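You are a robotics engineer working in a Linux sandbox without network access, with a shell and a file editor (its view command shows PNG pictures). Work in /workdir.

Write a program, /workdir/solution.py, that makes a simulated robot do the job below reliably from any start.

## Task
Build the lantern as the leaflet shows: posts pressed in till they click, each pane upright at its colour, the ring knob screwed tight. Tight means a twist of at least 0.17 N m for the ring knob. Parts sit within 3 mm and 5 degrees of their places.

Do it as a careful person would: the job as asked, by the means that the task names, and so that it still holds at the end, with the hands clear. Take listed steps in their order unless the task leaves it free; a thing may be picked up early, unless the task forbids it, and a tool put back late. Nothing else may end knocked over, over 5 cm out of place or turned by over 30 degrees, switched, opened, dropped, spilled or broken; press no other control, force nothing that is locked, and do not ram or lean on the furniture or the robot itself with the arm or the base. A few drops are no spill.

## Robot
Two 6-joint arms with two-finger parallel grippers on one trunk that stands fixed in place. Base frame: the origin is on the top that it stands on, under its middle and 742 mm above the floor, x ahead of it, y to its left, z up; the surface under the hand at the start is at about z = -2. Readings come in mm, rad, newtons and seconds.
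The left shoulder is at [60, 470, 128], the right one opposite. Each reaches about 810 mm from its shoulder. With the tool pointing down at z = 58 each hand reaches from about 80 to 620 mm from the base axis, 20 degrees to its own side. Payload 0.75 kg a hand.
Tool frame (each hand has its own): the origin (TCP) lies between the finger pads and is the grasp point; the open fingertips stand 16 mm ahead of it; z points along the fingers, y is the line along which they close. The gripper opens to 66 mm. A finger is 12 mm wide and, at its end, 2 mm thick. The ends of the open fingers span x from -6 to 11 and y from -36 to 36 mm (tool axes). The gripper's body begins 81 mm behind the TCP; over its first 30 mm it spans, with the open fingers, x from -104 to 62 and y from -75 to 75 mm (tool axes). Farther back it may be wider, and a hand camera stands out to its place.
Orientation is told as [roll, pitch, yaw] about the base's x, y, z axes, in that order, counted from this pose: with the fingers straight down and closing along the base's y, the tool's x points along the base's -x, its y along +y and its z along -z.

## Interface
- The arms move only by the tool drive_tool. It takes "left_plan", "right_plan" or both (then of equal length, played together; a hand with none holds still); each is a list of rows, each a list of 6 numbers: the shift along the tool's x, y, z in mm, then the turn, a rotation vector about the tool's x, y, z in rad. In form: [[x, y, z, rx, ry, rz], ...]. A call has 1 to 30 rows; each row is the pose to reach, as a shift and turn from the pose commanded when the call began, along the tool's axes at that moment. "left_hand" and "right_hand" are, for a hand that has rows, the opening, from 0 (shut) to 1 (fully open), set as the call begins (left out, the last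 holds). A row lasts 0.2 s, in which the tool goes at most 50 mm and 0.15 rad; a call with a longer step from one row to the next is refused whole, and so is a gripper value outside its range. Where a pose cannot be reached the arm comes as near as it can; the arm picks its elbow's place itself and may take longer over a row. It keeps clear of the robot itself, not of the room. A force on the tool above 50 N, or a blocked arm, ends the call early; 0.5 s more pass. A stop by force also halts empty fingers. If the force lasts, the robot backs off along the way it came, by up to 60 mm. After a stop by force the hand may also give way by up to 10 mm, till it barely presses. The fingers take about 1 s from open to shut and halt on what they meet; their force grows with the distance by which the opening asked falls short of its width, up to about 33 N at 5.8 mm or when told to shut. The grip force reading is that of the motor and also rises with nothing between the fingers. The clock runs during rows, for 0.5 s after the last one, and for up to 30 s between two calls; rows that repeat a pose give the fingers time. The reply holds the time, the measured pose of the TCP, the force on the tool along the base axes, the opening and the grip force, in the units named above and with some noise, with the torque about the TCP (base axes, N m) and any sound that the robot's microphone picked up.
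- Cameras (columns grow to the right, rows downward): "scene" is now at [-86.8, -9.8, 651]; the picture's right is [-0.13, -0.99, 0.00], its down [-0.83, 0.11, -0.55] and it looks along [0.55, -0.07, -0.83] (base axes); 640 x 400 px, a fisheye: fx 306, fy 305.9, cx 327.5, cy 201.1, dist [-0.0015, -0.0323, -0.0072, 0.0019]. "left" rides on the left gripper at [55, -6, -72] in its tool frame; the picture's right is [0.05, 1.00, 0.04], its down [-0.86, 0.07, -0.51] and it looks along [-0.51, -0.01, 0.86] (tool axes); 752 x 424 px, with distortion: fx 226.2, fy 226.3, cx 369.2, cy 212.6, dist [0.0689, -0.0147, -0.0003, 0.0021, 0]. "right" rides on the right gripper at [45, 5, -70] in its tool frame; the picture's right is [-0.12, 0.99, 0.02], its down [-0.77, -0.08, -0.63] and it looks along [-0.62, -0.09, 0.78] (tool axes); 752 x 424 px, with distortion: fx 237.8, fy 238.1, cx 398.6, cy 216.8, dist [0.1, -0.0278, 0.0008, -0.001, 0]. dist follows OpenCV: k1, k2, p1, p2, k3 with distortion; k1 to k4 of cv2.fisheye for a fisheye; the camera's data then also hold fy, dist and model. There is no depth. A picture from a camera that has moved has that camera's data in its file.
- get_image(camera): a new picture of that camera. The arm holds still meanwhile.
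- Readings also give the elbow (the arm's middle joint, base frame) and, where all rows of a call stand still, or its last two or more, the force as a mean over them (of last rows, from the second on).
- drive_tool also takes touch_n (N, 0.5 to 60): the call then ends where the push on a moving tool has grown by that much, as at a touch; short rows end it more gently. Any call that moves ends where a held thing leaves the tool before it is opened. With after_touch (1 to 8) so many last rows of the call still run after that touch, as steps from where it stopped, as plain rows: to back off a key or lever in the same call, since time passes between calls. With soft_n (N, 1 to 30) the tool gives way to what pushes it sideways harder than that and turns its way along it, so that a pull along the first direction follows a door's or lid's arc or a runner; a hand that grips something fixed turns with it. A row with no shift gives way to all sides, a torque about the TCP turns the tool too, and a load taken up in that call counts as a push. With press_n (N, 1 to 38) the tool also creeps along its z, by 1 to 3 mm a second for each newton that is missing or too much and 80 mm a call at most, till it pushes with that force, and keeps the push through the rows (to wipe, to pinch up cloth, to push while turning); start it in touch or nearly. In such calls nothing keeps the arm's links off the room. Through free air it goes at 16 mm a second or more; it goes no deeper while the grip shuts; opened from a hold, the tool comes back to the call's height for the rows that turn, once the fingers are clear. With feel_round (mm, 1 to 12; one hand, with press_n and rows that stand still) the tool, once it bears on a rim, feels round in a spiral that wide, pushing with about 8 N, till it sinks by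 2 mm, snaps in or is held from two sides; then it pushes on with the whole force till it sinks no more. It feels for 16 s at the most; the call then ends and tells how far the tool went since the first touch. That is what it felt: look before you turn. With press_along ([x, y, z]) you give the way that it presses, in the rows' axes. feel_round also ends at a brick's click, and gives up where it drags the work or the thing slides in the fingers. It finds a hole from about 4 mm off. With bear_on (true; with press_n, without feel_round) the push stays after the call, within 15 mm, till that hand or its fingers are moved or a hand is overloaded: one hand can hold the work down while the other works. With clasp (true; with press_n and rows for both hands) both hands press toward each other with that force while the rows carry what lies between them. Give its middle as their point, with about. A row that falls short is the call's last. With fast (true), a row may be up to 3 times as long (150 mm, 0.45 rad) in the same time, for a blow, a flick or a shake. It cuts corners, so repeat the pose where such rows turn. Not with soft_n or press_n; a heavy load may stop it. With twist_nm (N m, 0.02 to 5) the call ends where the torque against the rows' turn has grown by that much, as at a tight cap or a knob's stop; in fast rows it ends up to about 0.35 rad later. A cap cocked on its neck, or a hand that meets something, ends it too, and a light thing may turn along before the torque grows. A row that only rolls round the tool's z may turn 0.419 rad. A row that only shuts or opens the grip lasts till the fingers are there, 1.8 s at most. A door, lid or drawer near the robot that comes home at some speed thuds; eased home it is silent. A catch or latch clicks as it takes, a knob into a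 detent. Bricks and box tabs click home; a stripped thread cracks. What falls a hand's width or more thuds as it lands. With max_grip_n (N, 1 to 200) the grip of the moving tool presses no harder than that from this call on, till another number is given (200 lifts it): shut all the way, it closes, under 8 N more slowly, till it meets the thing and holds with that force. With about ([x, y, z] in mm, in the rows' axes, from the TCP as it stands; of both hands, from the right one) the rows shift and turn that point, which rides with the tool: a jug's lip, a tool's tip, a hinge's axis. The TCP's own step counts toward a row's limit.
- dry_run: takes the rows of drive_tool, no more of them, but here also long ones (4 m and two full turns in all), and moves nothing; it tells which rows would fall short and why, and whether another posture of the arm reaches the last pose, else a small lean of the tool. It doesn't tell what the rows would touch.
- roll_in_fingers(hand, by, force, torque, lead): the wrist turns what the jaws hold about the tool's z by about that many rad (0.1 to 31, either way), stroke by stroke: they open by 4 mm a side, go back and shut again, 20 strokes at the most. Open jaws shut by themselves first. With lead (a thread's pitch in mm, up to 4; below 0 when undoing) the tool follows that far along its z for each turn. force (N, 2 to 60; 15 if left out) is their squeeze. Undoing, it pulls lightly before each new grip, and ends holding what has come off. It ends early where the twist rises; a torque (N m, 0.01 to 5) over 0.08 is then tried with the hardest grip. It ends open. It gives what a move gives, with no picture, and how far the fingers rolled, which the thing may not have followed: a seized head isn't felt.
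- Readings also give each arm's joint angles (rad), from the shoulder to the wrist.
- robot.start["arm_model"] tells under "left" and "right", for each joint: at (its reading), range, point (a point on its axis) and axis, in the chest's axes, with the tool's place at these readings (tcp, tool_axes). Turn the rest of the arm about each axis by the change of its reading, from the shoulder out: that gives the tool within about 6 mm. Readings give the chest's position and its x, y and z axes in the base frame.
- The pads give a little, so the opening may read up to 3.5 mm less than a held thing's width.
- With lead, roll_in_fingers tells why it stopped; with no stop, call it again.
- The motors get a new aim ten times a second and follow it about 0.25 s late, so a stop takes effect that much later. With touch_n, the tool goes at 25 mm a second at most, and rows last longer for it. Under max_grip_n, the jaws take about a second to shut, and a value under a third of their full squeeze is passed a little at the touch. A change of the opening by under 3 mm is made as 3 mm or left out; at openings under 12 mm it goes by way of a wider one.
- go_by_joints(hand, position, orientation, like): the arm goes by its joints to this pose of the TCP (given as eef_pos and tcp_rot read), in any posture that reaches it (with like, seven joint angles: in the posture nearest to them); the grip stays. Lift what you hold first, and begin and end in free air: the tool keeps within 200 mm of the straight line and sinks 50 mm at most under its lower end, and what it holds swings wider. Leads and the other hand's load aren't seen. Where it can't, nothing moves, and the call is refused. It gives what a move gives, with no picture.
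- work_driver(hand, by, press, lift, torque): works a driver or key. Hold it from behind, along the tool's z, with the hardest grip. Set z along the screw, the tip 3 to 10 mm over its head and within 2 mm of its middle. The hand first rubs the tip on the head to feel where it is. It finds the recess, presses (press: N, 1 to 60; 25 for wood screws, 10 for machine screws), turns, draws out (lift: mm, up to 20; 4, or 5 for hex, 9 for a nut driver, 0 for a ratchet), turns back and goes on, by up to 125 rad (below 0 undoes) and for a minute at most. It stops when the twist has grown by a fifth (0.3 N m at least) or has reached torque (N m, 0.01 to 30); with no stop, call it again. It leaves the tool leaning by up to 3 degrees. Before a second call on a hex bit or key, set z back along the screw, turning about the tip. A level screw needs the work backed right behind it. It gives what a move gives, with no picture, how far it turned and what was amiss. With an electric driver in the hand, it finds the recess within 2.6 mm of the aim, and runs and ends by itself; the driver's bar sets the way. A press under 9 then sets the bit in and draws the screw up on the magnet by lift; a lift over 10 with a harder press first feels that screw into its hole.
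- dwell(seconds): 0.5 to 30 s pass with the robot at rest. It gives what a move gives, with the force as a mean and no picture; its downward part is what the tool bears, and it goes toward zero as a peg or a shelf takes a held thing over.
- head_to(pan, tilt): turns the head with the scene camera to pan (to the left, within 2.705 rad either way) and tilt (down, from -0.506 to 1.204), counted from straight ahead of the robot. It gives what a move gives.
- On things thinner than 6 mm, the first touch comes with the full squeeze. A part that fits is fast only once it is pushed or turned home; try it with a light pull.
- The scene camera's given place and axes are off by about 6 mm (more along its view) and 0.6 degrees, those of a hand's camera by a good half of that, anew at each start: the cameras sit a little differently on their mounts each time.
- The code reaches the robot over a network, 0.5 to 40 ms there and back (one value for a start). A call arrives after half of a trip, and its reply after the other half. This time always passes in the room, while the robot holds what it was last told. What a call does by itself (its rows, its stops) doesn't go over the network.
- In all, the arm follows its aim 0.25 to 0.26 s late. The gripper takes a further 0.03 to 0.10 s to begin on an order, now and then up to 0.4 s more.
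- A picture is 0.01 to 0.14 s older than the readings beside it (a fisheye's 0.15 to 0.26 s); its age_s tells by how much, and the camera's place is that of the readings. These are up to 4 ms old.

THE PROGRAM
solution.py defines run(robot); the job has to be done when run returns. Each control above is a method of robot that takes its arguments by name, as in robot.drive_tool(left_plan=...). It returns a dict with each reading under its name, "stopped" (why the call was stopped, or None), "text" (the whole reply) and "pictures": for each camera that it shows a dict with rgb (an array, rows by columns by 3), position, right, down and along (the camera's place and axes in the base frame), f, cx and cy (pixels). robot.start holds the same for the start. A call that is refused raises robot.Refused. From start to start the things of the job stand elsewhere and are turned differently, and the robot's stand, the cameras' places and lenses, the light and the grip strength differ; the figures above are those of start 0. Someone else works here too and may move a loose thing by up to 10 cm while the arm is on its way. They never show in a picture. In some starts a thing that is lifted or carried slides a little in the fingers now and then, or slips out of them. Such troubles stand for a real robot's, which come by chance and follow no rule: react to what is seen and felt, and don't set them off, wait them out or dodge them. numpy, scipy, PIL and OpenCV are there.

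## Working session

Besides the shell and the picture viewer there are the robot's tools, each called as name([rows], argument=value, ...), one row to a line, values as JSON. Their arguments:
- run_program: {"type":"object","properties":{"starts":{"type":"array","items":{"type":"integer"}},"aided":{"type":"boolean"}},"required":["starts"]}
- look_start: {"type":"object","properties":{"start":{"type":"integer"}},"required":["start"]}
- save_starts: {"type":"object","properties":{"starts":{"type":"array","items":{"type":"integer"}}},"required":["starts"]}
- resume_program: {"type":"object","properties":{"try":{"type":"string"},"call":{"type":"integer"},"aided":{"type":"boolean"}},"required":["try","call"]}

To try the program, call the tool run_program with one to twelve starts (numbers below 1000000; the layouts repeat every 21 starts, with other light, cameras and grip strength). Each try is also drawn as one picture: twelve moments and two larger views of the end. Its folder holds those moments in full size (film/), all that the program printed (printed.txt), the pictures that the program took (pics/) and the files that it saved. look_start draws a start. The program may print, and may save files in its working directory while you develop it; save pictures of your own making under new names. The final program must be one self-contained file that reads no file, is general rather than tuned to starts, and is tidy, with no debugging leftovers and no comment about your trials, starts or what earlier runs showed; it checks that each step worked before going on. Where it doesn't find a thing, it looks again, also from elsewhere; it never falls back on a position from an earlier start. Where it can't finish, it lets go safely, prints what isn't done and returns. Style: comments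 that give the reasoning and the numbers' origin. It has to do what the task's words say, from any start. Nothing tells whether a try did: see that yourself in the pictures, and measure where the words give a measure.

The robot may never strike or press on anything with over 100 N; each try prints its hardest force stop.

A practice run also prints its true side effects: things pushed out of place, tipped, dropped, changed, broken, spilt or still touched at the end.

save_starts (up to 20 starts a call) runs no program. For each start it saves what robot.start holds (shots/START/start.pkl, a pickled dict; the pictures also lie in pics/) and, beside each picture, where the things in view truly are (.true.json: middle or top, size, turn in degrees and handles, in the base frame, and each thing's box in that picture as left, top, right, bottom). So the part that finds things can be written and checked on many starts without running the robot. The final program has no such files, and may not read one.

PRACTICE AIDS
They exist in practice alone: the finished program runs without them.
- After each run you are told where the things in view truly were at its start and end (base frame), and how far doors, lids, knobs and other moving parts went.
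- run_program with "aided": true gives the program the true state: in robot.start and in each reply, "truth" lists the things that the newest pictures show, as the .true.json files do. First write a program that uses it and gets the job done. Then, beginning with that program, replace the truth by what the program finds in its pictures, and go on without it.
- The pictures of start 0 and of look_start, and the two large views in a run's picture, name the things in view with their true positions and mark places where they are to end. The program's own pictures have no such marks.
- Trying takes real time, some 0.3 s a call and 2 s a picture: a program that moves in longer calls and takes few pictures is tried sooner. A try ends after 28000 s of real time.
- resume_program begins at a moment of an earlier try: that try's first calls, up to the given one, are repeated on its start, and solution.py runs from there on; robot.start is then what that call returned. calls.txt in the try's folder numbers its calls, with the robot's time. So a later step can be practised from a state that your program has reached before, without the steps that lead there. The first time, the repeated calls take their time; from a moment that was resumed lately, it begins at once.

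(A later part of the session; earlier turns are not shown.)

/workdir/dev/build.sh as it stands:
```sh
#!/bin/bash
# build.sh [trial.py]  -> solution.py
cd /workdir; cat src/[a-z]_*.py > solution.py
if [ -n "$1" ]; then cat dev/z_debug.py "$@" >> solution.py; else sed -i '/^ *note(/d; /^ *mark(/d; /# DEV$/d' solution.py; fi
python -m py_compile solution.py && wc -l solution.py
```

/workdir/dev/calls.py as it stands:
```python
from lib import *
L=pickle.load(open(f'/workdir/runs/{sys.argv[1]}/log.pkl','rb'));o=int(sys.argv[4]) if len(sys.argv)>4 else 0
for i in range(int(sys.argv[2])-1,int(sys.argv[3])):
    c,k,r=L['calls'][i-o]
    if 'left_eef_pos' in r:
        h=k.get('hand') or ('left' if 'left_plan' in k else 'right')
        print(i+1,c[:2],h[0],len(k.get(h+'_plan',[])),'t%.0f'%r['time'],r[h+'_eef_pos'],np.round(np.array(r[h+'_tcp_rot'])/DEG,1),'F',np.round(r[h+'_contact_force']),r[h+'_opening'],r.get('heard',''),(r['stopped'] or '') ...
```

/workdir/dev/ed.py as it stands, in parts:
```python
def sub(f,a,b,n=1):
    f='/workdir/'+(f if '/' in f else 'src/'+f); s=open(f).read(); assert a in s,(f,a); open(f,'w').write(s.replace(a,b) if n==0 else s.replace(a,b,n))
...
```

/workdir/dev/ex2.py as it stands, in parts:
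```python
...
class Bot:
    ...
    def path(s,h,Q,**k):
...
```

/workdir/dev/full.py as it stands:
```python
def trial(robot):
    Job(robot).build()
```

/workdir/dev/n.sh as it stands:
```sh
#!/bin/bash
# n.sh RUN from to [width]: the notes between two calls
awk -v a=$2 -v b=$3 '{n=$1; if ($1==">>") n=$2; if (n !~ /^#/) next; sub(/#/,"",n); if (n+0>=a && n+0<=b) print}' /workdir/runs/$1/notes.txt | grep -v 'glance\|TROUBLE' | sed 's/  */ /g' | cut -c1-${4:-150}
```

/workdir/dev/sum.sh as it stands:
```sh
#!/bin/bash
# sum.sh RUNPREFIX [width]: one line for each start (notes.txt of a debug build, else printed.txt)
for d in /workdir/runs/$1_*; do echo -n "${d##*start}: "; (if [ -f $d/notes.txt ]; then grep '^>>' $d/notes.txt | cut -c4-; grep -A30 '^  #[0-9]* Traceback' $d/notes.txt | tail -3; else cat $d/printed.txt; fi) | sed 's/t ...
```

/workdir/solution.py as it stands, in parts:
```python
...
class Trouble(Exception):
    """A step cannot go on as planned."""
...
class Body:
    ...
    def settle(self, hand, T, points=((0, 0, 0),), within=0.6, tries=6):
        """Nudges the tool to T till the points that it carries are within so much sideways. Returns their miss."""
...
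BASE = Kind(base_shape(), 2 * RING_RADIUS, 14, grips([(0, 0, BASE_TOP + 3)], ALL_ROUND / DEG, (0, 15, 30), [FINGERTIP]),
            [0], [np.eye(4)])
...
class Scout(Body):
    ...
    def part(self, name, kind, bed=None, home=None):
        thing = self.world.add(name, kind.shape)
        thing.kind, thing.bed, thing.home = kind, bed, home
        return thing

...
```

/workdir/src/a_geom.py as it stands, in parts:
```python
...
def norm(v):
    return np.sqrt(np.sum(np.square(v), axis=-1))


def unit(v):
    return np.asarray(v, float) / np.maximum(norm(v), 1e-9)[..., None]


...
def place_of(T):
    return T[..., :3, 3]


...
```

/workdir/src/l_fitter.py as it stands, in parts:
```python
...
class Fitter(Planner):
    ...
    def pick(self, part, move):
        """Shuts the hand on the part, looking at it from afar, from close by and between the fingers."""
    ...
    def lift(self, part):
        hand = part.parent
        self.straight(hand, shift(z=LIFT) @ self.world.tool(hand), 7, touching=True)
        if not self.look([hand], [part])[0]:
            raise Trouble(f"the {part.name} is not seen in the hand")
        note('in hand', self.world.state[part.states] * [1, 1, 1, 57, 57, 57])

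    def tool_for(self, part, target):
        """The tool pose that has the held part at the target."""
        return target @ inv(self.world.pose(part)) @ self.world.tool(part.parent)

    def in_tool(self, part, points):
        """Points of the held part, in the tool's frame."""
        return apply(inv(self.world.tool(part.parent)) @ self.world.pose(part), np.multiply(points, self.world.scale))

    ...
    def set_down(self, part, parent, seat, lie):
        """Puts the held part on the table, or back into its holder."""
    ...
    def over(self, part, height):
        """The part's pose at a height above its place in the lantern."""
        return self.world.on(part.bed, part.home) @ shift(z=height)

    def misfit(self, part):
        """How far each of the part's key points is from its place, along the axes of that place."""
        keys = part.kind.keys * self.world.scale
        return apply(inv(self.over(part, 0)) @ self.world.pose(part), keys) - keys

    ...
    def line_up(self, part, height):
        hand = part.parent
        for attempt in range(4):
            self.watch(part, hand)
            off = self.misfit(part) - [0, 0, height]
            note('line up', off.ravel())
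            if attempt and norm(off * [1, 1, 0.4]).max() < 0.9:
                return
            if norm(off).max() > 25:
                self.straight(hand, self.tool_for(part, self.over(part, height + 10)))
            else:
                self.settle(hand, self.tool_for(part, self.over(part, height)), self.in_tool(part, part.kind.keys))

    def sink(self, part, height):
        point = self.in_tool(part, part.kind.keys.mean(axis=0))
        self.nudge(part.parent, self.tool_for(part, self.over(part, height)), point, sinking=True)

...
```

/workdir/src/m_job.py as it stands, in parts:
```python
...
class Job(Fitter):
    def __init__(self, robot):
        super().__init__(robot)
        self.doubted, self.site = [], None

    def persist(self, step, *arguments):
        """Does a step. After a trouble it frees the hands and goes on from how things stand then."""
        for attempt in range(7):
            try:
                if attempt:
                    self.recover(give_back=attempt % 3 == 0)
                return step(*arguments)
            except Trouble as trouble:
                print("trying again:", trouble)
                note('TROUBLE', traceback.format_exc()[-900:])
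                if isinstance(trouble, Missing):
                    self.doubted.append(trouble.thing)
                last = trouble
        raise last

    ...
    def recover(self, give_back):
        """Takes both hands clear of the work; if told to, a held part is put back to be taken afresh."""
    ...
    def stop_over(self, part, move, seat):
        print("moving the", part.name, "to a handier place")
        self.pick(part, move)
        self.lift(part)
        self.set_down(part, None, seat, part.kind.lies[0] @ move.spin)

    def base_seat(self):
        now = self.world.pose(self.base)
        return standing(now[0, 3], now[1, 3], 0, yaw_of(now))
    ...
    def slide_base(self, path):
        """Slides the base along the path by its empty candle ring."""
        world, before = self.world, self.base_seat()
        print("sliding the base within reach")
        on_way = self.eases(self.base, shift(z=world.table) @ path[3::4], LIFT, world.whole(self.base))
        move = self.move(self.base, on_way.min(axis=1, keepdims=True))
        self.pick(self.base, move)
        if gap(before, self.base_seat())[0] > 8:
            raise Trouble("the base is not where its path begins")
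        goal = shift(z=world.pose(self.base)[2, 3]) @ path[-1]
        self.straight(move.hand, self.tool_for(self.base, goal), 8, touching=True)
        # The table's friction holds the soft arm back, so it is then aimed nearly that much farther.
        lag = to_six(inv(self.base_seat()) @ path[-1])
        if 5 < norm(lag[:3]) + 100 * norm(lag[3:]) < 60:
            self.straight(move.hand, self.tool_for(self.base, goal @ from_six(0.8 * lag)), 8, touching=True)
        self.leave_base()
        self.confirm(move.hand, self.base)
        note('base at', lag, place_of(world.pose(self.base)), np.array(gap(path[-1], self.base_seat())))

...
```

```bash
cd /workdir/dev; grep -n -A3 'def unit' ../src/a_geom.py; cat > e_tmp.py <<'E'
from ed import *
sub('m_job.py','''        self.doubted, self.site = [], None
''','''        self.doubted, self.site = [], None
        self.in_passing = False  # whether a part is held with a grip that is not meant for the lantern
''')
sub('m_job.py','''self.recover(give_back=attempt % 3 == 0)''','''self.recover(give_back=attempt % 3 == 0 or self.in_passing)
                    self.in_passing = False''')
sub('m_job.py','''        self.pick(part, move)
        self.lift(part)
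        self.set_down(part, None, seat, part.kind.lies[0] @ move.spin)
''','''        self.pick(part, move)
        self.in_passing = True
        self.lift(part)
        self.set_down(part, None, seat, part.kind.lies[0] @ move.spin)
        self.in_passing = False
''')
sub('m_job.py','''        move = self.move(self.base, on_way.min(axis=1, keepdims=True))
''','''        # The fingers had best close along the way: dragged across it, the ring may slip out between them.
        along = abs((before @ BASE.grips)[:, :3, 1] @ unit(place_of(path[-1] - before)))
        move = self.move(self.base, on_way.min(axis=1, keepdims=True) * (0.3 + 0.7 * along))
''')
sub('l_fitter.py','''                self.settle(hand, self.tool_for(part, self.over(part, height)), self.in_tool(part, part.kind.keys))

''','''                self.settle(hand, self.tool_for(part, self.over(part, height)), self.in_tool(part, part.kind.keys))
        if norm(self.misfit(part) - [0, 0, height]).max() > 12:
            raise Trouble(f"the {part.name} does not get over its place")

''')
E
python e_tmp.py; ./build.sh; awk 'length>120' ../solution.py; python lint.py; cat runfake.py | head -30; (time python runfake.py 11) 2>&1 | tail -12 | cut -c1-160
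```

```text
33:def unit(v):
34-    return np.asarray(v, float) / np.maximum(norm(v), 1e-9)[..., None]
35-
36-
2450 solution.py
unused def run
# runs the job against the kinematic stand-in
import sys,traceback
from t22 import *
import lib
lib.traceback=traceback
lib.note=lambda *a: (a[0] in ('site',) or os.environ.get('V')) and print(*a)
for n in map(int,sys.argv[1:]):
    J=staged(n,Job);J.survey=J.name_panes=lambda:None
    World.see=lambda *a,**k:1.0;World.last=[1.]
    Job.press_home=lambda *a:True
    Job.tighten=lambda *a:True
    k=[0]
    def roll(h,a,**o):
        k[0]+=1;Job.roll(J,h,a,**o);J.knob.seat=J.knob.home;return k[0]<3
    J.roll=roll
    J.robot.width=lambda h:min([t for t in J.world.known() if t.kind],key=lambda t:t.shape.distance(place_of(inv(J.world.pose(t))@J.world.tool(h)@shift(z=10))/J.world.scale)).kind.width*J.world.scale-1
    t=time.time();J.build();print('==',n,J.robot.n,'calls %.0f s'%(time.time()-t),flush=True)
site 1.379869268479038 [346. -79.  -4.] [246. -99.   0.] []
sliding the base within reach
site 0.0 [245.97 -99.05  -4.  ] None []
looking from elsewhere: no free way for the right arm
moving the candle to a handier place
the roof is 0.0 mm off the base's axis
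The lantern is built.
== 11 545 calls 89 s

real	1m29.526s
user	1m25.502s
sys	0m3.389s
```

```bash
cd /workdir/dev; ./build.sh dev/full.py
```

```text
2534 solution.py
```

run_program(starts=[116,121,122,123,124,126,127,128,129,130,132,136])

```text
start 116: the program ran to its end; ended at 1477 s after 778 calls; force stops 0; side effects: none; picture: runs/032_start116/film.png
truly, at the start (base frame, mm): lantern base middle [346.0, -79.0, 13.0], turned 172.0 degrees; lantern candle middle [261.0, 88.0, 31.0], turned 74.0 degrees; green pane middle [321.0, -368.0, 78.0], turned -12.0 degrees; yellow pane middle [330.0, -324.0, 78.0], turned -12.0 degrees; blue pane middle [339.0, -280.0, 78.0], turned -12.0 degrees; red pane middle [348.0, -236.0, 78.0], turned -12.0 degrees; top frame middle [251.0, 392.0, 3.0], turned 176.0 degrees; copper roof middle [436.0, -516.0, 36.0], turned 168.0 degrees; corner post middle [356.0, 206.0, 93.0], turned -77.0 degrees; corner post middle [367.0, 160.0, 93.0], turned 103.0 degrees; corner post middle [377.0, 114.0, 93.0], turned -173.0 degrees; corner post middle [388.0, 68.0, 93.0], turned 103.0 degrees; ring knob middle [150.0, 126.0, 5.0], turned 78.0 degrees; post holder middle [372.0, 137.0, 8.0], turned -77.0 degrees; lantern leaflet middle [549.0, 69.0, 135.0], turned -87.0 degrees; pane holder middle [334.0, -304.0, 11.0], turned -102.0 degrees
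truly, at the end (base frame, mm): lantern base middle [266.0, -100.0, 13.0], turned 172.0 degrees; green pane middle [258.0, -159.0, 94.0], turned 172.0 degrees; yellow pane middle [275.0, -40.0, 94.0], turned -8.0 degrees; red pane middle [207.0, -91.0, 94.0], turned -98.0 degrees; top frame middle [266.0, -101.0, 178.0], turned -9.0 degrees; copper roof middle [266.0, -101.0, 217.0], turned -10.0 degrees; corner post middle [317.0, -169.0, 93.0], turned -99.0 degrees; corner post middle [198.0, -151.0, 93.0], turned 81.0 degrees; corner post middle [335.0, -49.0, 93.0], turned -98.0 degrees; corner post middle [215.0, -32.0, 93.0], turned -98.0 degrees; ring knob middle [266.0, -101.0, 275.0], turned -137.0 degrees; pane holder middle [334.0, -304.0, 11.0], turned -102.0 degrees

start 121: the program ran to its end; ended at 1411 s after 748 calls; force stops 0; side effects: none; picture: runs/032_start121/film.png
truly, at the start (base frame, mm): lantern base middle [204.0, -47.0, 11.0], turned 81.0 degrees; lantern candle middle [421.0, -60.0, 29.0], turned 69.0 degrees; green pane middle [404.0, -242.0, 75.0], turned -53.0 degrees; yellow pane middle [298.0, -321.0, 75.0], turned -53.0 degrees; blue pane middle [369.0, -268.0, 75.0], turned -53.0 degrees; red pane middle [333.0, -295.0, 75.0], turned -53.0 degrees; top frame middle [410.0, 352.0, 1.0], turned 2.0 degrees; copper roof middle [280.0, -595.0, 34.0], turned 55.0 degrees; corner post middle [480.0, 164.0, 90.0], turned 76.0 degrees; corner post middle [468.0, 120.0, 90.0], turned 72.0 degrees; corner post middle [457.0, 75.0, 90.0], turned -95.0 degrees; corner post middle [446.0, 30.0, 90.0], turned -21.0 degrees; ring knob middle [332.0, 59.0, 4.0], turned 55.0 degrees; pane holder middle [350.0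, -283.0, 9.0], turned -143.0 degrees; post holder middle [463.0, 97.0, 6.0], turned -104.0 degrees; lantern leaflet middle [627.0, -114.0, 133.0], turned -92.0 degrees
truly, at the end (base frame, mm): lantern base middle [189.0, -69.0, 11.0], turned 82.0 degrees; green pane middle [131.0, -61.0, 91.0], turned -98.0 degrees; red pane middle [197.0, -11.0, 91.0], turned 171.0 degrees; top frame middle [189.0, -69.0, 172.0], turned -9.0 degrees; copper roof middle [189.0, -68.0, 211.0], turned 80.0 degrees; corner post middle [139.0, -2.0, 90.0], turned 172.0 degrees; corner post middle [256.0, -20.0, 90.0], turned 82.0 degrees; corner post middle [122.0, -119.0, 90.0], turned -97.0 degrees; ring knob middle [189.0, -68.0, 267.0], turned -95.0 degrees; pane holder middle [350.0, -283.0, 9.0], turned -143.0 degrees

start 122: the program ran to its end; ended at 1438 s after 755 calls; force stops 0; side effects: none; picture: runs/032_start122/film.png
truly, at the start (base frame, mm): lantern base middle [241.0, -53.0, 7.0], turned -178.0 degrees; lantern candle middle [194.0, 57.0, 24.0], turned 10.0 degrees; green pane middle [297.0, -269.0, 68.0], turned 23.0 degrees; yellow pane middle [281.0, -230.0, 68.0], turned 23.0 degrees; blue pane middle [312.0, -305.0, 68.0], turned 23.0 degrees; red pane middle [328.0, -344.0, 68.0], turned 23.0 degrees; top frame middle [304.0, 303.0, -2.0], turned -154.0 degrees; copper roof middle [300.0, -558.0, 29.0], turned -52.0 degrees; corner post middle [469.0, 238.0, 82.0], turned 75.0 degrees; corner post middle [458.0, 196.0, 82.0], turned 75.0 degrees; corner post middle [446.0, 153.0, 82.0], turned -14.0 degrees; corner post middle [435.0, 110.0, 82.0], turned 75.0 degrees; ring knob middle [316.0, 109.0, 0.0], turned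 -171.0 degrees; post holder middle [452.0, 174.0, 3.0], turned -105.0 degrees; pane holder middle [304.0, -287.0, 5.0], turned -67.0 degrees; lantern leaflet middle [621.0, -105.0, 134.0], turned -95.0 degrees
truly, at the end (base frame, mm): lantern base middle [241.0, -52.0, 7.0], turned -179.0 degrees; yellow pane middle [240.0, 4.0, 83.0], turned -179.0 degrees; red pane middle [185.0, -53.0, 83.0], turned 91.0 degrees; top frame middle [241.0, -52.0, 161.0], turned -179.0 degrees; copper roof middle [240.0, -52.0, 198.0], turned -89.0 degrees; corner post middle [183.0, 3.0, 83.0], turned -179.0 degrees; corner post middle [296.0, 5.0, 83.0], turned 1.0 degrees; corner post middle [186.0, -110.0, 83.0], turned 1.0 degrees; ring knob middle [240.0, -52.0, 252.0], turned -64.0 degrees; pane holder middle [304.0, -287.0, 5.0], turned -67.0 degrees

start 123: the program ran to its end; ended at 1470 s after 789 calls; force stops 1, the hardest at 50 N; side effects: none; picture: runs/032_start123/film.png
truly, at the start (base frame, mm): lantern base middle [288.0, -58.0, 16.0], turned 173.0 degrees; lantern candle middle [180.0, -251.0, 35.0], turned 38.0 degrees; green pane middle [405.0, -287.0, 86.0], turned -1.0 degrees; yellow pane middle [405.0, -335.0, 86.0], turned -1.0 degrees; blue pane middle [406.0, -238.0, 86.0], turned -1.0 degrees; red pane middle [404.0, -384.0, 86.0], turned -1.0 degrees; top frame middle [387.0, 332.0, 5.0], turned -168.0 degrees; copper roof middle [266.0, -560.0, 41.0], turned -125.0 degrees; corner post middle [508.0, 166.0, 103.0], turned 69.0 degrees; corner post middle [493.0, 117.0, 103.0], turned 161.0 degrees; corner post middle [479.0, 68.0, 103.0], turned 71.0 degrees; corner post middle [465.0, 19.0, 103.0],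 turned -116.0 degrees; ring knob middle [206.0, 109.0, 8.0], turned -36.0 degrees; post holder middle [486.0, 93.0, 11.0], turned -106.0 degrees; pane holder middle [405.0, -313.0, 14.0], turned -91.0 degrees; lantern leaflet middle [629.0, -113.0, 124.0], turned -96.0 degrees
truly, at the end (base frame, mm): lantern base middle [194.0, -122.0, 16.0], turned 172.0 degrees; yellow pane middle [203.0, -58.0, 104.0], turned -8.0 degrees; red pane middle [129.0, -113.0, 104.0], turned 82.0 degrees; top frame middle [194.0, -121.0, 194.0], turned -99.0 degrees; copper roof middle [193.0, -121.0, 236.0], turned -10.0 degrees; corner post middle [139.0, -48.0, 103.0], turned 82.0 degrees; corner post middle [268.0, -67.0, 103.0], turned 171.0 degrees; corner post middle [120.0, -176.0, 103.0], turned -7.0 degrees; ring knob middle [193.0, -121.0, 298.0], turned 179.0 degrees; pane holder middle [405.0, -313.0, 14.0], turned -91.0 degrees

start 124: the program ran to its end; ended at 969 s after 566 calls; force stops 0; side effects: lt cows is still touched; picture: runs/032_start124/film.png
truly, at the start (base frame, mm): lantern base middle [241.0, 11.0, 9.0], turned -154.0 degrees; lantern candle middle [239.0, 136.0, 26.0], turned 20.0 degrees; green pane middle [231.0, -336.0, 71.0], turned 166.0 degrees; yellow pane middle [251.0, -254.0, 71.0], turned -14.0 degrees; blue pane middle [260.0, -216.0, 71.0], turned -14.0 degrees; red pane middle [240.0, -298.0, 71.0], turned 166.0 degrees; top frame middle [234.0, 413.0, 0.0], turned -11.0 degrees; copper roof middle [8.0, -246.0, 32.0], turned -65.0 degrees; corner post middle [435.0, 246.0, 85.0], turned -107.0 degrees; corner post middle [424.0, 203.0, 85.0], turned 75.0 degrees; corner post middle [412.0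, 160.0, 85.0], turned 75.0 degrees; corner post middle [400.0, 118.0, 85.0], turned 68.0 degrees; ring knob middle [159.0, 184.0, 2.0], turned 60.0 degrees; lantern leaflet middle [531.0, -50.0, 129.0], turned -101.0 degrees; post holder middle [418.0, 182.0, 5.0], turned -105.0 degrees; pane holder middle [245.0, -276.0, 8.0], turned -104.0 degrees
truly, at the end (base frame, mm): lantern base middle [199.0, -49.0, 9.0], turned -159.0 degrees; lantern candle middle [199.0, -49.0, 49.0], turned 11.0 degrees; green pane middle [219.0, -102.0, 86.0], turned 20.0 degrees; yellow pane middle [187.0, -43.0, 262.0], turned 18.0 degrees; blue pane middle [252.0, -30.0, 86.0], turned -69.0 degrees; red pane middle [147.0, -68.0, 86.0], turned -69.0 degrees; top frame middle [234.0, 413.0, 0.0], turned -11.0 degrees; copper roof middle [8.0, -246.0, 32.0], turned -65.0 degrees; corner post middle [232.0, 24.0, 85.0], turned -159.0 degrees; corner post middle [127.0, -16.0, 85.0], turned -160.0 degrees; corner post middle [272.0, -82.0, 85.0], turned 110.0 degrees; corner post middle [166.0, -122.0, 85.0], turned 111.0 degrees; ring knob middle [159.0, 184.0, 2.0], turned 60.0 degrees; pane holder middle [245.0, -278.0, 8.0], turned -104.0 degrees; lantern leaflet middle [531.0, -50.0, 129.0], turned -101.0 degrees; post holder middle [417.0, 182.0, 5.0], turned -106.0 degrees

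start 126: the program ran to its end; ended at 1413 s after 749 calls; force stops 0; side effects: none; picture: runs/032_start126/film.png
truly, at the start (base frame, mm): lantern base middle [220.0, -166.0, 14.0], turned 169.0 degrees; lantern candle middle [339.0, 56.0, 30.0], turned 126.0 degrees; green pane middle [426.0, -14.0, 74.0], turned 9.0 degrees; yellow pane middle [432.0, -55.0, 74.0], turned 9.0 degrees; blue pane middle [439.0, -96.0, 74.0], turned 9.0 degrees; red pane middle [446.0, -137.0, 74.0], turned 9.0 degrees; top frame middle [251.0, 409.0, 4.0], turned 43.0 degrees; copper roof middle [370.0, -455.0, 35.0], turned -18.0 degrees; corner post middle [418.0, 309.0, 88.0], turned 83.0 degrees; corner post middle [413.0, 266.0, 88.0], turned -107.0 degrees; corner post middle [407.0, 223.0, 88.0], turned 83.0 degrees; corner post middle [402.0, 180.0, 88.0], turned 172.0 degrees; ring knob middle [233.0, 157.0, 7.0], turned -30.0 degrees; pane holder middle [436.0, -77.0, 12.0], turned -81.0 degrees; post holder middle [410.0, 245.0, 9.0], turned -97.0 degrees; lantern leaflet middle [622.0, -1.0, 137.0], turned -86.0 degrees
truly, at the end (base frame, mm): lantern base middle [220.0, -167.0, 14.0], turned 170.0 degrees; yellow pane middle [230.0, -113.0, 89.0], turned -10.0 degrees; red pane middle [165.0, -157.0, 89.0], turned 80.0 degrees; top frame middle [220.0, -167.0, 166.0], turned -101.0 degrees; copper roof middle [220.0, -167.0, 202.0], turned -102.0 degrees; corner post middle [175.0, -103.0, 88.0], turned 79.0 degrees; corner post middle [285.0, -123.0, 88.0], turned -101.0 degrees; corner post middle [156.0, -212.0, 88.0], turned 79.0 degrees; ring knob middle [220.0, -167.0, 255.0], turned 5.0 degrees; post holder middle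 [409.0, 245.0, 9.0], turned -97.0 degrees

start 127: the program ran to its end; ended at 1326 s after 740 calls; force stops 0; side effects: none; picture: runs/032_start127/film.png
truly, at the start (base frame, mm): lantern base middle [217.0, -113.0, 14.0], turned -72.0 degrees; lantern candle middle [495.0, 283.0, 32.0], turned -132.0 degrees; green pane middle [431.0, -217.0, 80.0], turned 8.0 degrees; yellow pane middle [437.0, -263.0, 80.0], turned 8.0 degrees; blue pane middle [418.0, -126.0, 80.0], turned 8.0 degrees; red pane middle [424.0, -171.0, 80.0], turned 8.0 degrees; top frame middle [165.0, 279.0, 3.0], turned 104.0 degrees; copper roof middle [467.0, -458.0, 38.0], turned 110.0 degrees; corner post middle [385.0, 167.0, 95.0], turned 175.0 degrees; corner post middle [386.0, 119.0, 95.0], turned 91.0 degrees; corner post middle [387.0, 71.0, 95.0], turned -90.0 degrees; corner post middle [388.0, 23.0, 95.0], turned 91.0 degrees; ring knob middle [206.0, 63.0, 6.0], turned -66.0 degrees; post holder middle [387.0, 95.0, 8.0], turned -89.0 degrees; pane holder middle [428.0, -196.0, 11.0], turned -82.0 degrees; lantern leaflet middle [610.0, -18.0, 124.0], turned -89.0 degrees
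truly, at the end (base frame, mm): lantern base middle [217.0, -113.0, 14.0], turned -72.0 degrees; green pane middle [276.0, -94.0, 96.0], turned 108.0 degrees; yellow pane middle [159.0, -132.0, 96.0], turned -72.0 degrees; blue pane middle [197.0, -55.0, 96.0], turned 18.0 degrees; red pane middle [236.0, -171.0, 96.0], turned 18.0 degrees; top frame middle [217.0, -113.0, 182.0], turned -162.0 degrees; copper roof middle [217.0, -113.0, 222.0], turned -164.0 degrees; corner post middle [178.0, -190.0, 96.0], turned -162.0 degrees; corner post middle [294.0, -152.0, 96.0], turned 108.0 degrees; corner post middle [139.0, -74.0, 96.0], turned -72.0 degrees; corner post middle [256.0, -35.0, 96.0], turned 109.0 degrees; ring knob middle [217.0, -113.0, 281.0], turned 40.0 degrees

start 128: the program ran to its end; ended at 543 s after 299 calls; force stops 0; side effects: none; picture: runs/032_start128/film.png
truly, at the start (base frame, mm): lantern base middle [214.0, -148.0, 13.0], turned 175.0 degrees; lantern candle middle [176.0, 11.0, 31.0], turned -14.0 degrees; green pane middle [415.0, -258.0, 77.0], turned 162.0 degrees; yellow pane middle [428.0, -220.0, 77.0], turned 162.0 degrees; blue pane middle [401.0, -301.0, 77.0], turned -18.0 degrees; red pane middle [387.0, -343.0, 77.0], turned -18.0 degrees; top frame middle [177.0, 181.0, 3.0], turned 177.0 degrees; copper roof middle [419.0, -540.0, 36.0], turned 0.0 degrees; corner post middle [443.0, 207.0, 92.0], turned 98.0 degrees; corner post middle [450.0, 161.0, 92.0], turned 98.0 degrees; corner post middle [456.0, 115.0, 92.0], turned 178.0 degrees; corner post middle [463.0, 69.0, 92.0], turned 9.0 degrees; ring knob middle [436.0, -50.0, 5.0], turned 90.0 degrees; post holder middle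 [453.0, 138.0, 8.0], turned -82.0 degrees; pane holder middle [408.0, -281.0, 11.0], turned -108.0 degrees; lantern leaflet middle [631.0, -135.0, 133.0], turned -96.0 degrees
truly, at the end (base frame, mm): lantern base middle [214.0, -150.0, 13.0], turned 175.0 degrees; lantern candle middle [214.0, -150.0, 54.0], turned 142.0 degrees; green pane middle [416.0, -257.0, 77.0], turned 162.0 degrees; yellow pane middle [428.0, -220.0, 77.0], turned 162.0 degrees; blue pane middle [391.0, -275.0, 90.0], turned -18.0 degrees; red pane middle [387.0, -343.0, 77.0], turned -18.0 degrees; top frame middle [177.0, 181.0, 3.0], turned 177.0 degrees; copper roof middle [419.0, -540.0, 36.0], turned 0.0 degrees; corner post middle [268.0, -214.0, 92.0], turned 86.0 degrees; corner post middle [150.0, -204.0, 92.0], turned 85.0 degrees; corner post middle [278.0, -96.0, 92.0], turned 175.0 degrees; corner post middle [160.0, -85.0, 92.0], turned -5.0 degrees; ring knob middle [436.0, -50.0, 5.0], turned 90.0 degrees; pane holder middle [408.0, -281.0, 11.0], turned -108.0 degrees; folded red t-shirt middle [277.0, 751.0, 25.0], turned -95.0 degrees
  return _methods._mean(a, axis=axis, dtype=dtype,
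  ret = ret.dtype.type(ret / rcount)
ion.py", line 990, in likely_seats
    seats, scores = np.vstack(layers), np.concatenate([colour_score(layer, blur) for layer in layers])
                                       ~~~~~~~~~~~~~~^^^^^^^^^^^^^^^^^^^^^^^^^^^^^^^^^^^^^^^^^^^^^^^^^
ValueError: zero-dimensional arrays cannot be concatenated

start 129: the program ran to its end; ended at 713 s after 414 calls; force stops 0; side effects: lt chalet is still touched; picture: runs/032_start129/film.png
truly, at the start (base frame, mm): lantern base middle [211.0, -162.0, 11.0], turned -72.0 degrees; lantern candle middle [211.0, 55.0, 29.0], turned 5.0 degrees; green pane middle [426.0, -147.0, 78.0], turned 9.0 degrees; yellow pane middle [448.0, -285.0, 78.0], turned 9.0 degrees; blue pane middle [440.0, -239.0, 78.0], turned 9.0 degrees; red pane middle [433.0, -193.0, 78.0], turned 9.0 degrees; top frame middle [113.0, 255.0, 0.0], turned 107.0 degrees; copper roof middle [453.0, -465.0, 35.0], turned 90.0 degrees; corner post middle [420.0, 292.0, 93.0], turned 83.0 degrees; corner post middle [414.0, 244.0, 93.0], turned 83.0 degrees; corner post middle [408.0, 196.0, 93.0], turned 83.0 degrees; corner post middle [402.0, 147.0, 93.0], turned 83.0 degrees; ring knob middle [315.0, 210.0, 3.0], turned 12.0 degrees; post holder middle [411.0, 220.0, 5.0], turned -97.0 degrees; pane holder middle [437.0, -218.0, 8.0], turned -81.0 degrees; lantern leaflet middle [628.0, 51.0, 135.0], turned -80.0 degrees
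truly, at the end (base frame, mm): lantern base middle [212.0, -140.0, 11.0], turned -73.0 degrees; lantern candle middle [212.0, -140.0, 54.0], turned -6.0 degrees; green pane middle [426.0, -147.0, 78.0], turned 9.0 degrees; yellow pane middle [448.0, -285.0, 78.0], turned 9.0 degrees; blue pane middle [226.0, -102.0, 237.0], turned 14.0 degrees; red pane middle [433.0, -193.0, 78.0], turned 9.0 degrees; top frame middle [113.0, 255.0, 0.0], turned 107.0 degrees; copper roof middle [453.0, -465.0, 35.0], turned 90.0 degrees; corner post middle [253.0, -62.0, 93.0], turned 107.0 degrees; corner post middle [135.0, -99.0, 93.0], turned 107.0 degrees; corner post middle [290.0, -181.0, 93.0], turned 18.0 degrees; corner post middle [172.0, -218.0, 93.0], turned 17.0 degrees; ring knob middle [315.0, 210.0, 3.0], turned 12.0 degrees; pane holder middle [437.0, -218.0, 8.0], turned -81.0 degrees

start 130: the program ran to its end; ended at 1452 s after 815 calls; force stops 0; side effects: none; picture: runs/032_start130/film.png
truly, at the start (base frame, mm): lantern base middle [247.0, -42.0, 15.0], turned 0.0 degrees; lantern candle middle [237.0, 91.0, 34.0], turned 95.0 degrees; green pane middle [288.0, -191.0, 82.0], turned 17.0 degrees; yellow pane middle [301.0, -235.0, 82.0], turned 17.0 degrees; blue pane middle [315.0, -279.0, 82.0], turned 17.0 degrees; red pane middle [328.0, -323.0, 82.0], turned 17.0 degrees; top frame middle [213.0, 301.0, 5.0], turned -91.0 degrees; copper roof middle [271.0, -479.0, 39.0], turned -178.0 degrees; corner post middle [437.0, 101.0, 97.0], turned 89.0 degrees; corner post middle [436.0, 53.0, 97.0], turned 7.0 degrees; corner post middle [435.0, 4.0, 97.0], turned 96.0 degrees; corner post middle [434.0, -44.0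, 97.0], turned 89.0 degrees; ring knob middle [318.0, 118.0, 7.0], turned 16.0 degrees; post holder middle [435.0, 28.0, 10.0], turned -91.0 degrees; pane holder middle [309.0, -259.0, 13.0], turned -73.0 degrees; lantern leaflet middle [604.0, -186.0, 135.0], turned -92.0 degrees
truly, at the end (base frame, mm): lantern base middle [188.0, -84.0, 15.0], turned -1.0 degrees; green pane middle [190.0, -23.0, 98.0], turned 179.0 degrees; blue pane middle [127.0, -83.0, 98.0], turned 89.0 degrees; top frame middle [188.0, -84.0, 184.0], turned 178.0 degrees; copper roof middle [188.0, -85.0, 224.0], turned 87.0 degrees; corner post middle [126.0, -145.0, 98.0], turned -1.0 degrees; corner post middle [251.0, -24.0, 98.0], turned 88.0 degrees; corner post middle [128.0, -22.0, 98.0], turned -91.0 degrees; ring knob middle [188.0, -85.0, 283.0], turned -64.0 degrees; pane holder middle [309.0, -259.0, 13.0], turned -73.0 degrees

start 132: the program ran to its end; ended at 894 s after 503 calls; force stops 0; side effects: lt firs is still touched; picture: runs/032_start132/film.png
truly, at the start (base frame, mm): lantern base middle [277.0, 7.0, 15.0], turned 169.0 degrees; lantern candle middle [115.0, 57.0, 33.0], turned 125.0 degrees; green pane middle [288.0, -306.0, 81.0], turned 176.0 degrees; yellow pane middle [294.0, -219.0, 81.0], turned -4.0 degrees; blue pane middle [291.0, -261.0, 81.0], turned -4.0 degrees; red pane middle [297.0, -174.0, 81.0], turned 176.0 degrees; top frame middle [279.0, 410.0, 5.0], turned 7.0 degrees; copper roof middle [62.0, -233.0, 39.0], turned 152.0 degrees; corner post middle [455.0, 238.0, 96.0], turned -25.0 degrees; corner post middle [435.0, 195.0, 96.0], turned -124.0 degrees; corner post middle [415.0, 152.0, 96.0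], turned -24.0 degrees; corner post middle [395.0, 109.0, 96.0], turned 65.0 degrees; ring knob middle [284.0, 178.0, 8.0], turned 120.0 degrees; lantern leaflet middle [540.0, -96.0, 141.0], turned -103.0 degrees; post holder middle [425.0, 174.0, 10.0], turned -115.0 degrees; pane holder middle [293.0, -240.0, 13.0], turned -94.0 degrees
truly, at the end (base frame, mm): lantern base middle [134.0, -74.0, 15.0], turned 146.0 degrees; lantern candle middle [134.0, -74.0, 58.0], turned 145.0 degrees; green pane middle [51.0, -122.0, 240.0], turned -26.0 degrees; yellow pane middle [291.0, -211.0, 81.0], turned 1.0 degrees; blue pane middle [184.0, -108.0, 97.0], turned -124.0 degrees; red pane middle [291.0, -166.0, 81.0], turned -179.0 degrees; top frame middle [279.0, 410.0, 5.0], turned 7.0 degrees; copper roof middle [133.0, 214.0, 39.0], turned 88.0 degrees; corner post middle [118.0, 10.0, 96.0], turned -33.0 degrees; corner post middle [218.0, -58.0, 96.0], turned -123.0 degrees; corner post middle [50.0, -91.0, 96.0], turned -34.0 degrees; corner post middle [150.0, -159.0, 96.0], turned -32.0 degrees; pane holder middle [291.0, -236.0, 13.0], turned -89.0 degrees; post holder middle [423.0, 174.0, 10.0], turned -114.0 degrees

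start 136: the program ran to its end; ended at 1500 s after 756 calls; force stops 0; side effects: none; picture: runs/032_start136/film.png
truly, at the start (base frame, mm): lantern base middle [371.0, 17.0, 18.0], turned -80.0 degrees; lantern candle middle [186.0, -87.0, 37.0], turned 180.0 degrees; green pane middle [451.0, -212.0, 87.0], turned -3.0 degrees; yellow pane middle [448.0, -260.0, 87.0], turned -3.0 degrees; blue pane middle [455.0, -116.0, 87.0], turned -3.0 degrees; red pane middle [453.0, -164.0, 87.0], turned -3.0 degrees; top frame middle [279.0, 345.0, 7.0], turned -80.0 degrees; copper roof middle [203.0, -256.0, 43.0], turned 157.0 degrees; corner post middle [434.0, 377.0, 103.0], turned -90.0 degrees; corner post middle [432.0, 326.0, 103.0], turned 98.0 degrees; corner post middle [431.0, 276.0, 103.0], turned 88.0 degrees; corner post middle [429.0, 226.0, 103.0], turned 88.0 degrees; ring knob middle [213.0, 193.0, 10.0], turned 137.0 degrees; pane holder middle [452.0, -190.0, 16.0], turned -93.0 degrees; post holder middle [432.0, 301.0, 12.0], turned -92.0 degrees; lantern leaflet middle [630.0, 33.0, 133.0], turned -84.0 degrees
truly, at the end (base frame, mm): lantern base middle [133.0, -105.0, 18.0], turned -70.0 degrees; green pane middle [194.0, -83.0, 104.0], turned -70.0 degrees; yellow pane middle [73.0, -127.0, 104.0], turned 110.0 degrees; blue pane middle [111.0, -45.0, 104.0], turned 20.0 degrees; top frame middle [133.0, -105.0, 193.0], turned -71.0 degrees; copper roof middle [133.0, -105.0, 236.0], turned -163.0 degrees; corner post middle [172.0, -23.0, 104.0], turned -160.0 degrees; corner post middle [51.0, -66.0, 104.0], turned 21.0 degrees; corner post middle [215.0, -144.0, 104.0], turned 111.0 degrees; corner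 post middle [94.0, -187.0, 104.0], turned 20.0 degrees; ring knob middle [133.0, -105.0, 297.0], turned -83.0 degrees; post holder middle [431.0, 301.0, 12.0], turned -92.0 degrees
```

```bash
cd /workdir/dev; ./sum.sh 032 900
```

```text
116: slide;mv candle;twist 0.49;off 1.3;off 0.4;BUILT;
121: slide;twist 0.47;off 0.4;BUILT;
122: nfw-r;mv candle;twist 0.48;off 1.2;BUILT;
123: slide;twist 0.65;#778 looking from elsewhere: the left arm was stopped: stopped in row 17 (right hand): the force on the tool passed its limit at 50 N (the readings are from after the stop); the commanded pose is now the measured one;off 1.0;BUILT;
124: slide;mv candle;#391 !the blue pane has not stayed in its place;#547 !the yellow pane does not get over its place;#550 !no free way for the right arm;#552 !the right arm was stopped: out of reach;#554 !the right arm was stopped: out of reach;#556 !the right arm was stopped: out of reach;#558 !the right arm was stopped: out of reach;#560 !the right arm was stopped: out of reach;#560 giving up: the right arm was stopped: out of reach;#562 while letting go: the right arm was stopped: out of reach;#564 while letting go: the right arm was stopped: out of reach;#566 while letting go: the right arm was stopped: out of reach;#566 NOT DONE: fitting the yellow pane, fitting the top frame, fitting the roof, fitting the ring knob, screwing the knob tight;
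126: mv candle;twist 0.44;off 0.5;BUILT;
127: mv candle;twist 0.62;off 0.6;BUILT;
128: #294 !the right arm was stopped: stopped in row 6 (right hand): the held thing left the tool; the commanded pose is now the measured one;#295 the blue pane has slipped out of the hand;#298 looking for the blue pane;    seats, scores = np.vstack(layers), np.concatenate([colour_score(layer, blur) for layer in layers]);                                       ~~~~~~~~~~~~~~^^^^^^^^^^^^^^^^^^^^^^^^^^^^^^^^^^^^^^^^^^^^^^^^^;ValueError: zero-dimensional arrays cannot be concatenated;
129: slide;nfw-r;#394 !go_by_joints was refused: it found no way there; nothing moved;#397 !no free way for the right arm;#399 !the right arm was stopped: out of reach;#401 !the right arm was stopped: out of reach;#403 !the right arm was stopped: out of reach;#405 !the right arm was stopped: out of reach;#407 !the right arm was stopped: out of reach;#407 giving up: the right arm was stopped: out of reach;#409 while letting go: the right arm was stopped: out of reach;#411 while letting go: the right arm was stopped: out of reach;#413 while letting go: the right arm was stopped: out of reach;#413 NOT DONE: fitting the blue pane, fitting the green pane, fitting the red pane, fitting the yellow pane, fitting the top frame, fitting the roof, fitting the ring knob, screwing the knob tight;
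130: slide;nfw-r;nfw-r;mv candle;twist 0.55;off 0.6;BUILT;
132: mv roof;mv candle;slide;#331 !the candle has not stayed in its place;#484 !go_by_joints was refused: it found no way there; nothing moved;#486 !the right arm was stopped: out of reach;#488 !the right arm was stopped: out of reach;#490 !the right arm was stopped: out of reach;#492 !the right arm was stopped: out of reach;#494 !the right arm was stopped: out of reach;#496 !the right arm was stopped: out of reach;#496 giving up: the right arm was stopped: out of reach;#498 while letting go: the right arm was stopped: out of reach;#500 while letting go: the right arm was stopped: out of reach;#502 while letting go: the right arm was stopped: out of reach;#502 NOT DONE: fitting the green pane, fitting the red pane, fitting the yellow pane, fitting the top frame, fitting the roof, fitting the ring knob, screwing the knob tight;
136: mv roof;#57 !the roof has been moved;mv candle;slide;nfw-r;nfw-r;nfw-r;nfw-r;twist 0.43;off 1.2;BUILT;
```

```bash
cd /workdir/dev; ./n.sh 032_start124 512 554 260; python calls.py 032_start124 520 554
```

```text
 #513 settled 1 0.34
 #514 gripped yellow pane 2.6 3.7456166251428087 33.1 [4.26 6.47 0.62]
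 #516 in hand [-6.26 -0.06 -0.02 -0.32 -2.55 -0.39]
 #522 miss post 1 pic 196 left m0.31 n26 s1
 #522 line up [-6.74 0.5 10.57 -6.74 0.25 11.17]
 #528 settled 6 3.07
 #530 miss post 1 pic 198 left m0.30 n30 s1
 #530 line up [-9.78 -0.54 -1.75 -9.22 -0.89 8.95]
 #536 settled 6 3.10
 #538 miss post 1 pic 200 left m0.23 n30 s1
 #538 line up [-10.88 -1.19 -2.1 -10.28 -1.26 8.95]
 #544 settled 6 6.65
 #546 miss yellow pane pic 202 left m0.43 n63 s24
 #546 line up [-23.75 3.06 -6.89 -22.15 3.98 11.06]
>> #547 trying again: the yellow pane does not get over its place
>> #550 trying again: no free way for the right arm
 #552 drive_tool right hand out of reach, approached as far as the arm can: row 2 (row 2: joint 5 at its end (1 is at the shoulder); short by 4.0 mm and 0.0 rad)
>> #552 trying again: the right arm was stopped: out of reach
 #554 drive_tool right hand out of reach, approached as far as the arm can: row 2 (row 2: joint 5 at its end (1 is at the shoulder); short by 5.0 mm and 0.0 rad)
>> #554 trying again: the right arm was stopped: out of reach
520 dr l 24 t932 [236.7, 87.0, 180.5] [-57.7 -19.2 -85.6] F [-6.  6. -1.] 66.0  
523 go r 0 t934 [179.4, -0.4, 287.7] [   0.1   16.1 -159.4] F [ 2. 14. 10.] 2.6  
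524 go r 0 t935 [176.4, -0.8, 286.0] [   0.2   15.6 -159.3] F [-2. -9.  2.] 3.0  
525 go r 0 t936 [175.6, -1.3, 285.7] [   0.4   15.5 -159. ] F [-3. -9.  5.] 2.6  
526 go r 0 t936 [175.7, 0.4, 285.4] [   0.3   15.6 -159.1] F [ -3. -13.  -1.] 2.6  
527 go r 0 t937 [174.9, 0.3, 284.9] [   0.3   15.5 -159. ] F [-2.  6. 16.] 2.6  
528 go r 0 t938 [174.5, 0.3, 284.2] [   0.4   15.5 -158.9] F [-4. -4.  9.] 2.6  
531 go r 0 t940 [177.6, 0.2, 285.6] [  -0.5    9.9 -158.9] F [ -4. -11.   3.] 3.0  
532 go r 0 t940 [175.8, 0.5, 284.7] [  -0.3    9.6 -158.7] F [-2.  7. 19.] 3.0  
533 go r 0 t941 [175.7, 0.5, 284.6] [  -0.3    9.6 -158.7] F [-4. -3. 10.] 2.6  
534 go r 0 t942 [175.8, 0.5, 284.6] [  -0.3    9.6 -159. ] F [-2.  4. 14.] 2.6  
535 go r 0 t943 [175.9, 0.5, 284.5] [  -0.3    9.6 -159. ] F [-2.  4. 14.] 2.6  
536 go r 0 t943 [175.9, 0.5, 284.5] [  -0.3    9.6 -159. ] F [-2.  3. 15.] 2.6  
539 go r 0 t945 [179.0, -0.4, 285.8] [  -0.9    3.6 -158.9] F [ -6. -13.   2.] 3.0  
540 go r 0 t946 [176.4, -0.8, 284.0] [  -0.6    3.2 -158.5] F [-2.  5. 20.] 3.0  
541 go r 0 t947 [178.7, 0.1, 284.3] [  -0.9    3.2 -158.9] F [ -6. -13.   0.] 2.6  
542 go r 0 t948 [173.8, 1.0, 281.6] [  -0.1    3.5 -158.4] F [-2.  3. 14.] 3.0  
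543 go r 0 t948 [178.7, 1.2, 282.6] [  -0.4    3.4 -158.9] F [ -5. -13.  -2.] 2.6  
544 go r 0 t949 [184.9, -2.6, 283.0] [  -0.1    2.9 -159.6] F [1. 6. 2.] 2.6  
547 dr r 6 t952 [185.8, -10.6, 269.5] [   2.    -8.5 -160. ] F [ 5. 14.  6.] 2.6  
549 dr r 7 t954 [186.3, -21.8, 283.1] [   1.7   -8.4 -160.3] F [ 2.  3. -2.] 2.6  
550 dr l 24 t959 [303.3, 472.2, 374.2] [  2.  -15.7  -0.9] F [5. 0. 7.] 66.0  
552 dr r 7 t961 [187.0, -23.3, 280.4] [   2.4   -8.9 -160.5] F [-2. -4. -4.] 2.6  
554 dr r 7 t962 [189.5, -24.8, 279.5] [   2.4   -9.5 -160.8] F [ 6. 18.  7.] 2.6  
```

```bash
cd /workdir/dev; ./n.sh 032_start129 345 400 260; echo; ./n.sh 032_start132 455 487 260
```

```text
 #347 settled 6 3.12
 #349 line up [ 6.99 -0.81 9.47 7.31 -0.16 1.04]
 #355 settled 6 5.40
 #357 line up [ 7.48 -0.48 9.62 7.95 0.68 -0.6 ]
 #363 settled 6 3.58
 #365 line up [ 8.12 -0.48 9.76 8.56 0.44 -0.03]
 #371 settled 6 4.25
 #371 MARK lined blue pane t=671 cpu=106
 #374 dipped 5 [ 8.92 0.11 166.45 9.55 1.64 154.7 ] 154.6 [-3.9 3.3 31.1]
 #378 line up [ 9.72 0.2 10.62 10.44 0.57 -2.06]
 #384 settled 6 3.23
 #386 line up [10.18 0.71 10.39 10.79 0.14 -1.25]
 #392 settled 6 3.30
 #394 line up [11.13 1. 10.8 11.82 0.81 -1.66]
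>> #394 trying again: go_by_joints was refused: it found no way there; nothing moved
>> #397 trying again: no free way for the right arm
 #399 drive_tool right hand out of reach, approached as far as the arm can: row 2 (row 2: joint 5 at its end (1 is at the shoulder); short by 5.0 mm and 0.0 rad)
>> #399 trying again: the right arm was stopped: out of reach

 #455 miss green pane pic 160 left m0.23 n53 s3
 #455 miss green pane pic 161 right m0.40 n55 s7
 #455 dipped 5 [-13.73 1.63 143.5 -11.87 0.33 163.6 ] 150.8 [ 5.3 -0.6 23.7]
 #459 line up [-17.04 -0.18 -5.04 -15.54 -0.47 12.99]
 #465 settled 6 1.47
 #467 line up [-16.18 0.48 -4.31 -15.18 0.84 10.41]
 #473 settled 6 2.36
 #475 miss green pane pic 166 left m0.65 n84 s48
 #475 miss green pane pic 167 right m0.45 n49 s2
 #475 line up [-16.9 0.65 -5.72 -15.69 1.07 10.51]
 #481 settled 6 2.29
 #483 miss green pane pic 168 left m0.51 n82 s34
 #483 miss green pane pic 169 right m0.53 n45 s7
 #483 line up [-17.21 0.94 -5.38 -16.02 1.46 10.77]
>> #484 trying again: go_by_joints was refused: it found no way there; nothing moved
 #486 drive_tool right hand out of reach, approached as far as the arm can: row 3 (row 3: joint 5 at its end (1 is at the shoulder); short by 5.0 mm and 0.0 rad)
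>> #486 trying again: the right arm was stopped: out of reach
```

```bash
cd /workdir/dev; ./n.sh 032_start124 503 512 200; echo; ./n.sh 032_start129 290 346 200; echo; ./n.sh 032_start132 400 454 200; echo; ./n.sh 032_start128 280 298 200; cat show.py
```

```text
 #505 pick yellow pane right 9.2

 #293 settled 2 0.83
 #294 gripped candle 40.0 41.22752393996879 32.6 [ 4.41 14.6 0.62]
 #296 in hand [-0.95 -0.02 -0.3 -0.01 -0.23 -0. ]
 #303 line up [ 0.2 -2.15 8.97]
 #304 settled 1 0.25
 #306 line up [ 0.15 -0.33 -0.32]
 #306 MARK lined candle t=579 cpu=94
 #309 dipped 5 [ 0.17 -0.29 5.9 ] 10.3 [0.8 1.2 3.6]
 #310 down 0.4 [-0.19 -0.5 0.23] [0.5 0.9 4.4]
 #312 seen [ 0.41 -0.14 0.73] in hand [-0.76 -0.03 -1.14 0.09 -0.02 0. ]
 #317 final True 1.0358506098882252 [ 0.63 0.76 0.78 0.6 -0.26 -0. ]
 #317 MARK done candle t=590 cpu=96
 #321 pick blue pane right 9.2
 #331 settled 2 0.90
 #332 gripped blue pane 3.4 4.122334507494759 33.1 [-7.11 -4.29 -0.51]
 #334 in hand [-3.1 -0.24 2.2 -0.4 -1.33 -0.2 ]
 #341 line up [ 9.03 1.73 13.17 9.07 1.27 10.17]

 #400 final True -0.4292728956717724 [ 0. 0.13 -0.43 -0.11 0.32 -0.3 ]
 #400 MARK done blue pane t=782 cpu=173
 #404 pick green pane right 9.9
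 #407 miss pane holder pic 147 right m0.35 n20 s24
 #412 settled 1 0.46
 #413 gripped green pane 3.2 4.023684668943309 32.5 [6.17 3.31 1.43]
 #415 in hand [-4.37 -0.17 -0.35 -1.25 -2.43 -0.08]
 #422 line up [-9.17 -0.45 9.81 -9.17 -0.41 10.57]
 #428 settled 6 2.58
 #430 line up [-9.18 0.49 -0.22 -8.76 -0.42 9.36]
 #436 settled 6 4.12
 #438 miss post 2 pic 157 right m0.50 n22 s1
 #438 miss green pane pic 156 left m0.93 n56 s46
 #438 line up [-10.54 -1.33 -2.25 -9.89 -0.45 9.63]
 #444 settled 6 4.36
 #446 miss green pane pic 158 left m0.93 n57 s56
 #446 line up [-11.55 -0.2 -3.66 -10.71 -0.01 9.86]
 #452 settled 6 2.61
 #452 MARK lined green pane t=858 cpu=182

 #282 pick blue pane right 9.9
 #290 settled 1 0.85
 #291 gripped blue pane 3.1 3.9558782789778544 33.0 [-5.34 -2.82 -0.22]
 #293 in hand [-0.37 0.03 -1.05 0.04 -0.32 0.08]
 #294 drive_tool stopped in row 6 (right hand): the held thing left the tool; the commanded pose is now the measured one
>> #294 trying again: the right arm was stopped: stopped in row 6 (right hand): the held thing left the tool; the commanded pose is now the measured one
 #295 miss blue pane pic 113 right m0.26 n31 s2
 #295 miss blue pane pic 113 right m0.18 n22 s23
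 #295 miss blue pane pic 113 right m0.11 n19 s26
>> #295 the blue pane has slipped out of the hand
>> #298 looking for the blue pane
# show.py RUN [name] call call ... : pictures with the fitted edges; a name zooms in on that thing; -call shows it bare
from lib import *
r=Run(sys.argv[1]);A=sys.argv[2:];name=None;ims=[]
if not A[0].lstrip('-').isdigit(): name=A.pop(0)
size=(500,380) if name or len(A)>4 else (752,424)
for c in A:
    i=r.bycall(abs(int(c)));p=r.pic(i);uv=[];cols=[];zoom=None;txt=f'{p.call} {p.camera}'
    for k,ok,m,n,s,(T,sc) in {f[1]:f[1:] for f in r.L['fits'] if f[0]==i}.values():
        th=r.w.things[k]
        if th.shape is None: continue
        P,_=r.w.visible_edges(p,th,T,sc);u=p.project(apply(T,P*sc));uv+=list(u);cols+=[(0,255,0) if ok else (0,0,255)]*len(u);txt+=f' {th.name[:6]} {m:.2f}'
        if name and name in th.name and len(u): zoom=u
    if name and zoom is None:
        th=[t for t in r.w.known() if name in t.name]
        if th: zoom=np.clip(p.project(apply(inv(r.w.camera(p))@r.w.pose(th[0]),th[0].shape.points*r.w.scale)),0,p.size)
    if zoom is None: zoom=np.array([[10,10],p.size-10.])
    lo,hi=zoom.min(0)-(20 if name else 10),zoom.max(0)+(20 if name else 10); ce=(lo+hi)/2; k=min(np.array(size)/(hi-lo))*(1 if p.camera=='scene' else -1)
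    M=np.array([[k,0,size[0]/2-k*ce[0]],[0,k,size[1]/2-k*ce[1]]]); im=cv2.warpAffine((255*(p.rgb[...,::-1]/255)**.7).astype(np.uint8),M,size,flags=cv2.INTER_CUBIC)
    if int(c)>0:
        for u,col in zip(uv,cols): cv2.circle(im,tuple(np.round((M[:,:2]@u+M[:,2])*16).astype(int)),14,col,-1,cv2.LINE_AA,4)
    cv2.putText(im,txt,(4,14),0,.45,(0,255,255),1);ims.append(im)
grid(ims,min(len(ims),3 if size[0]==500 else 2))
```

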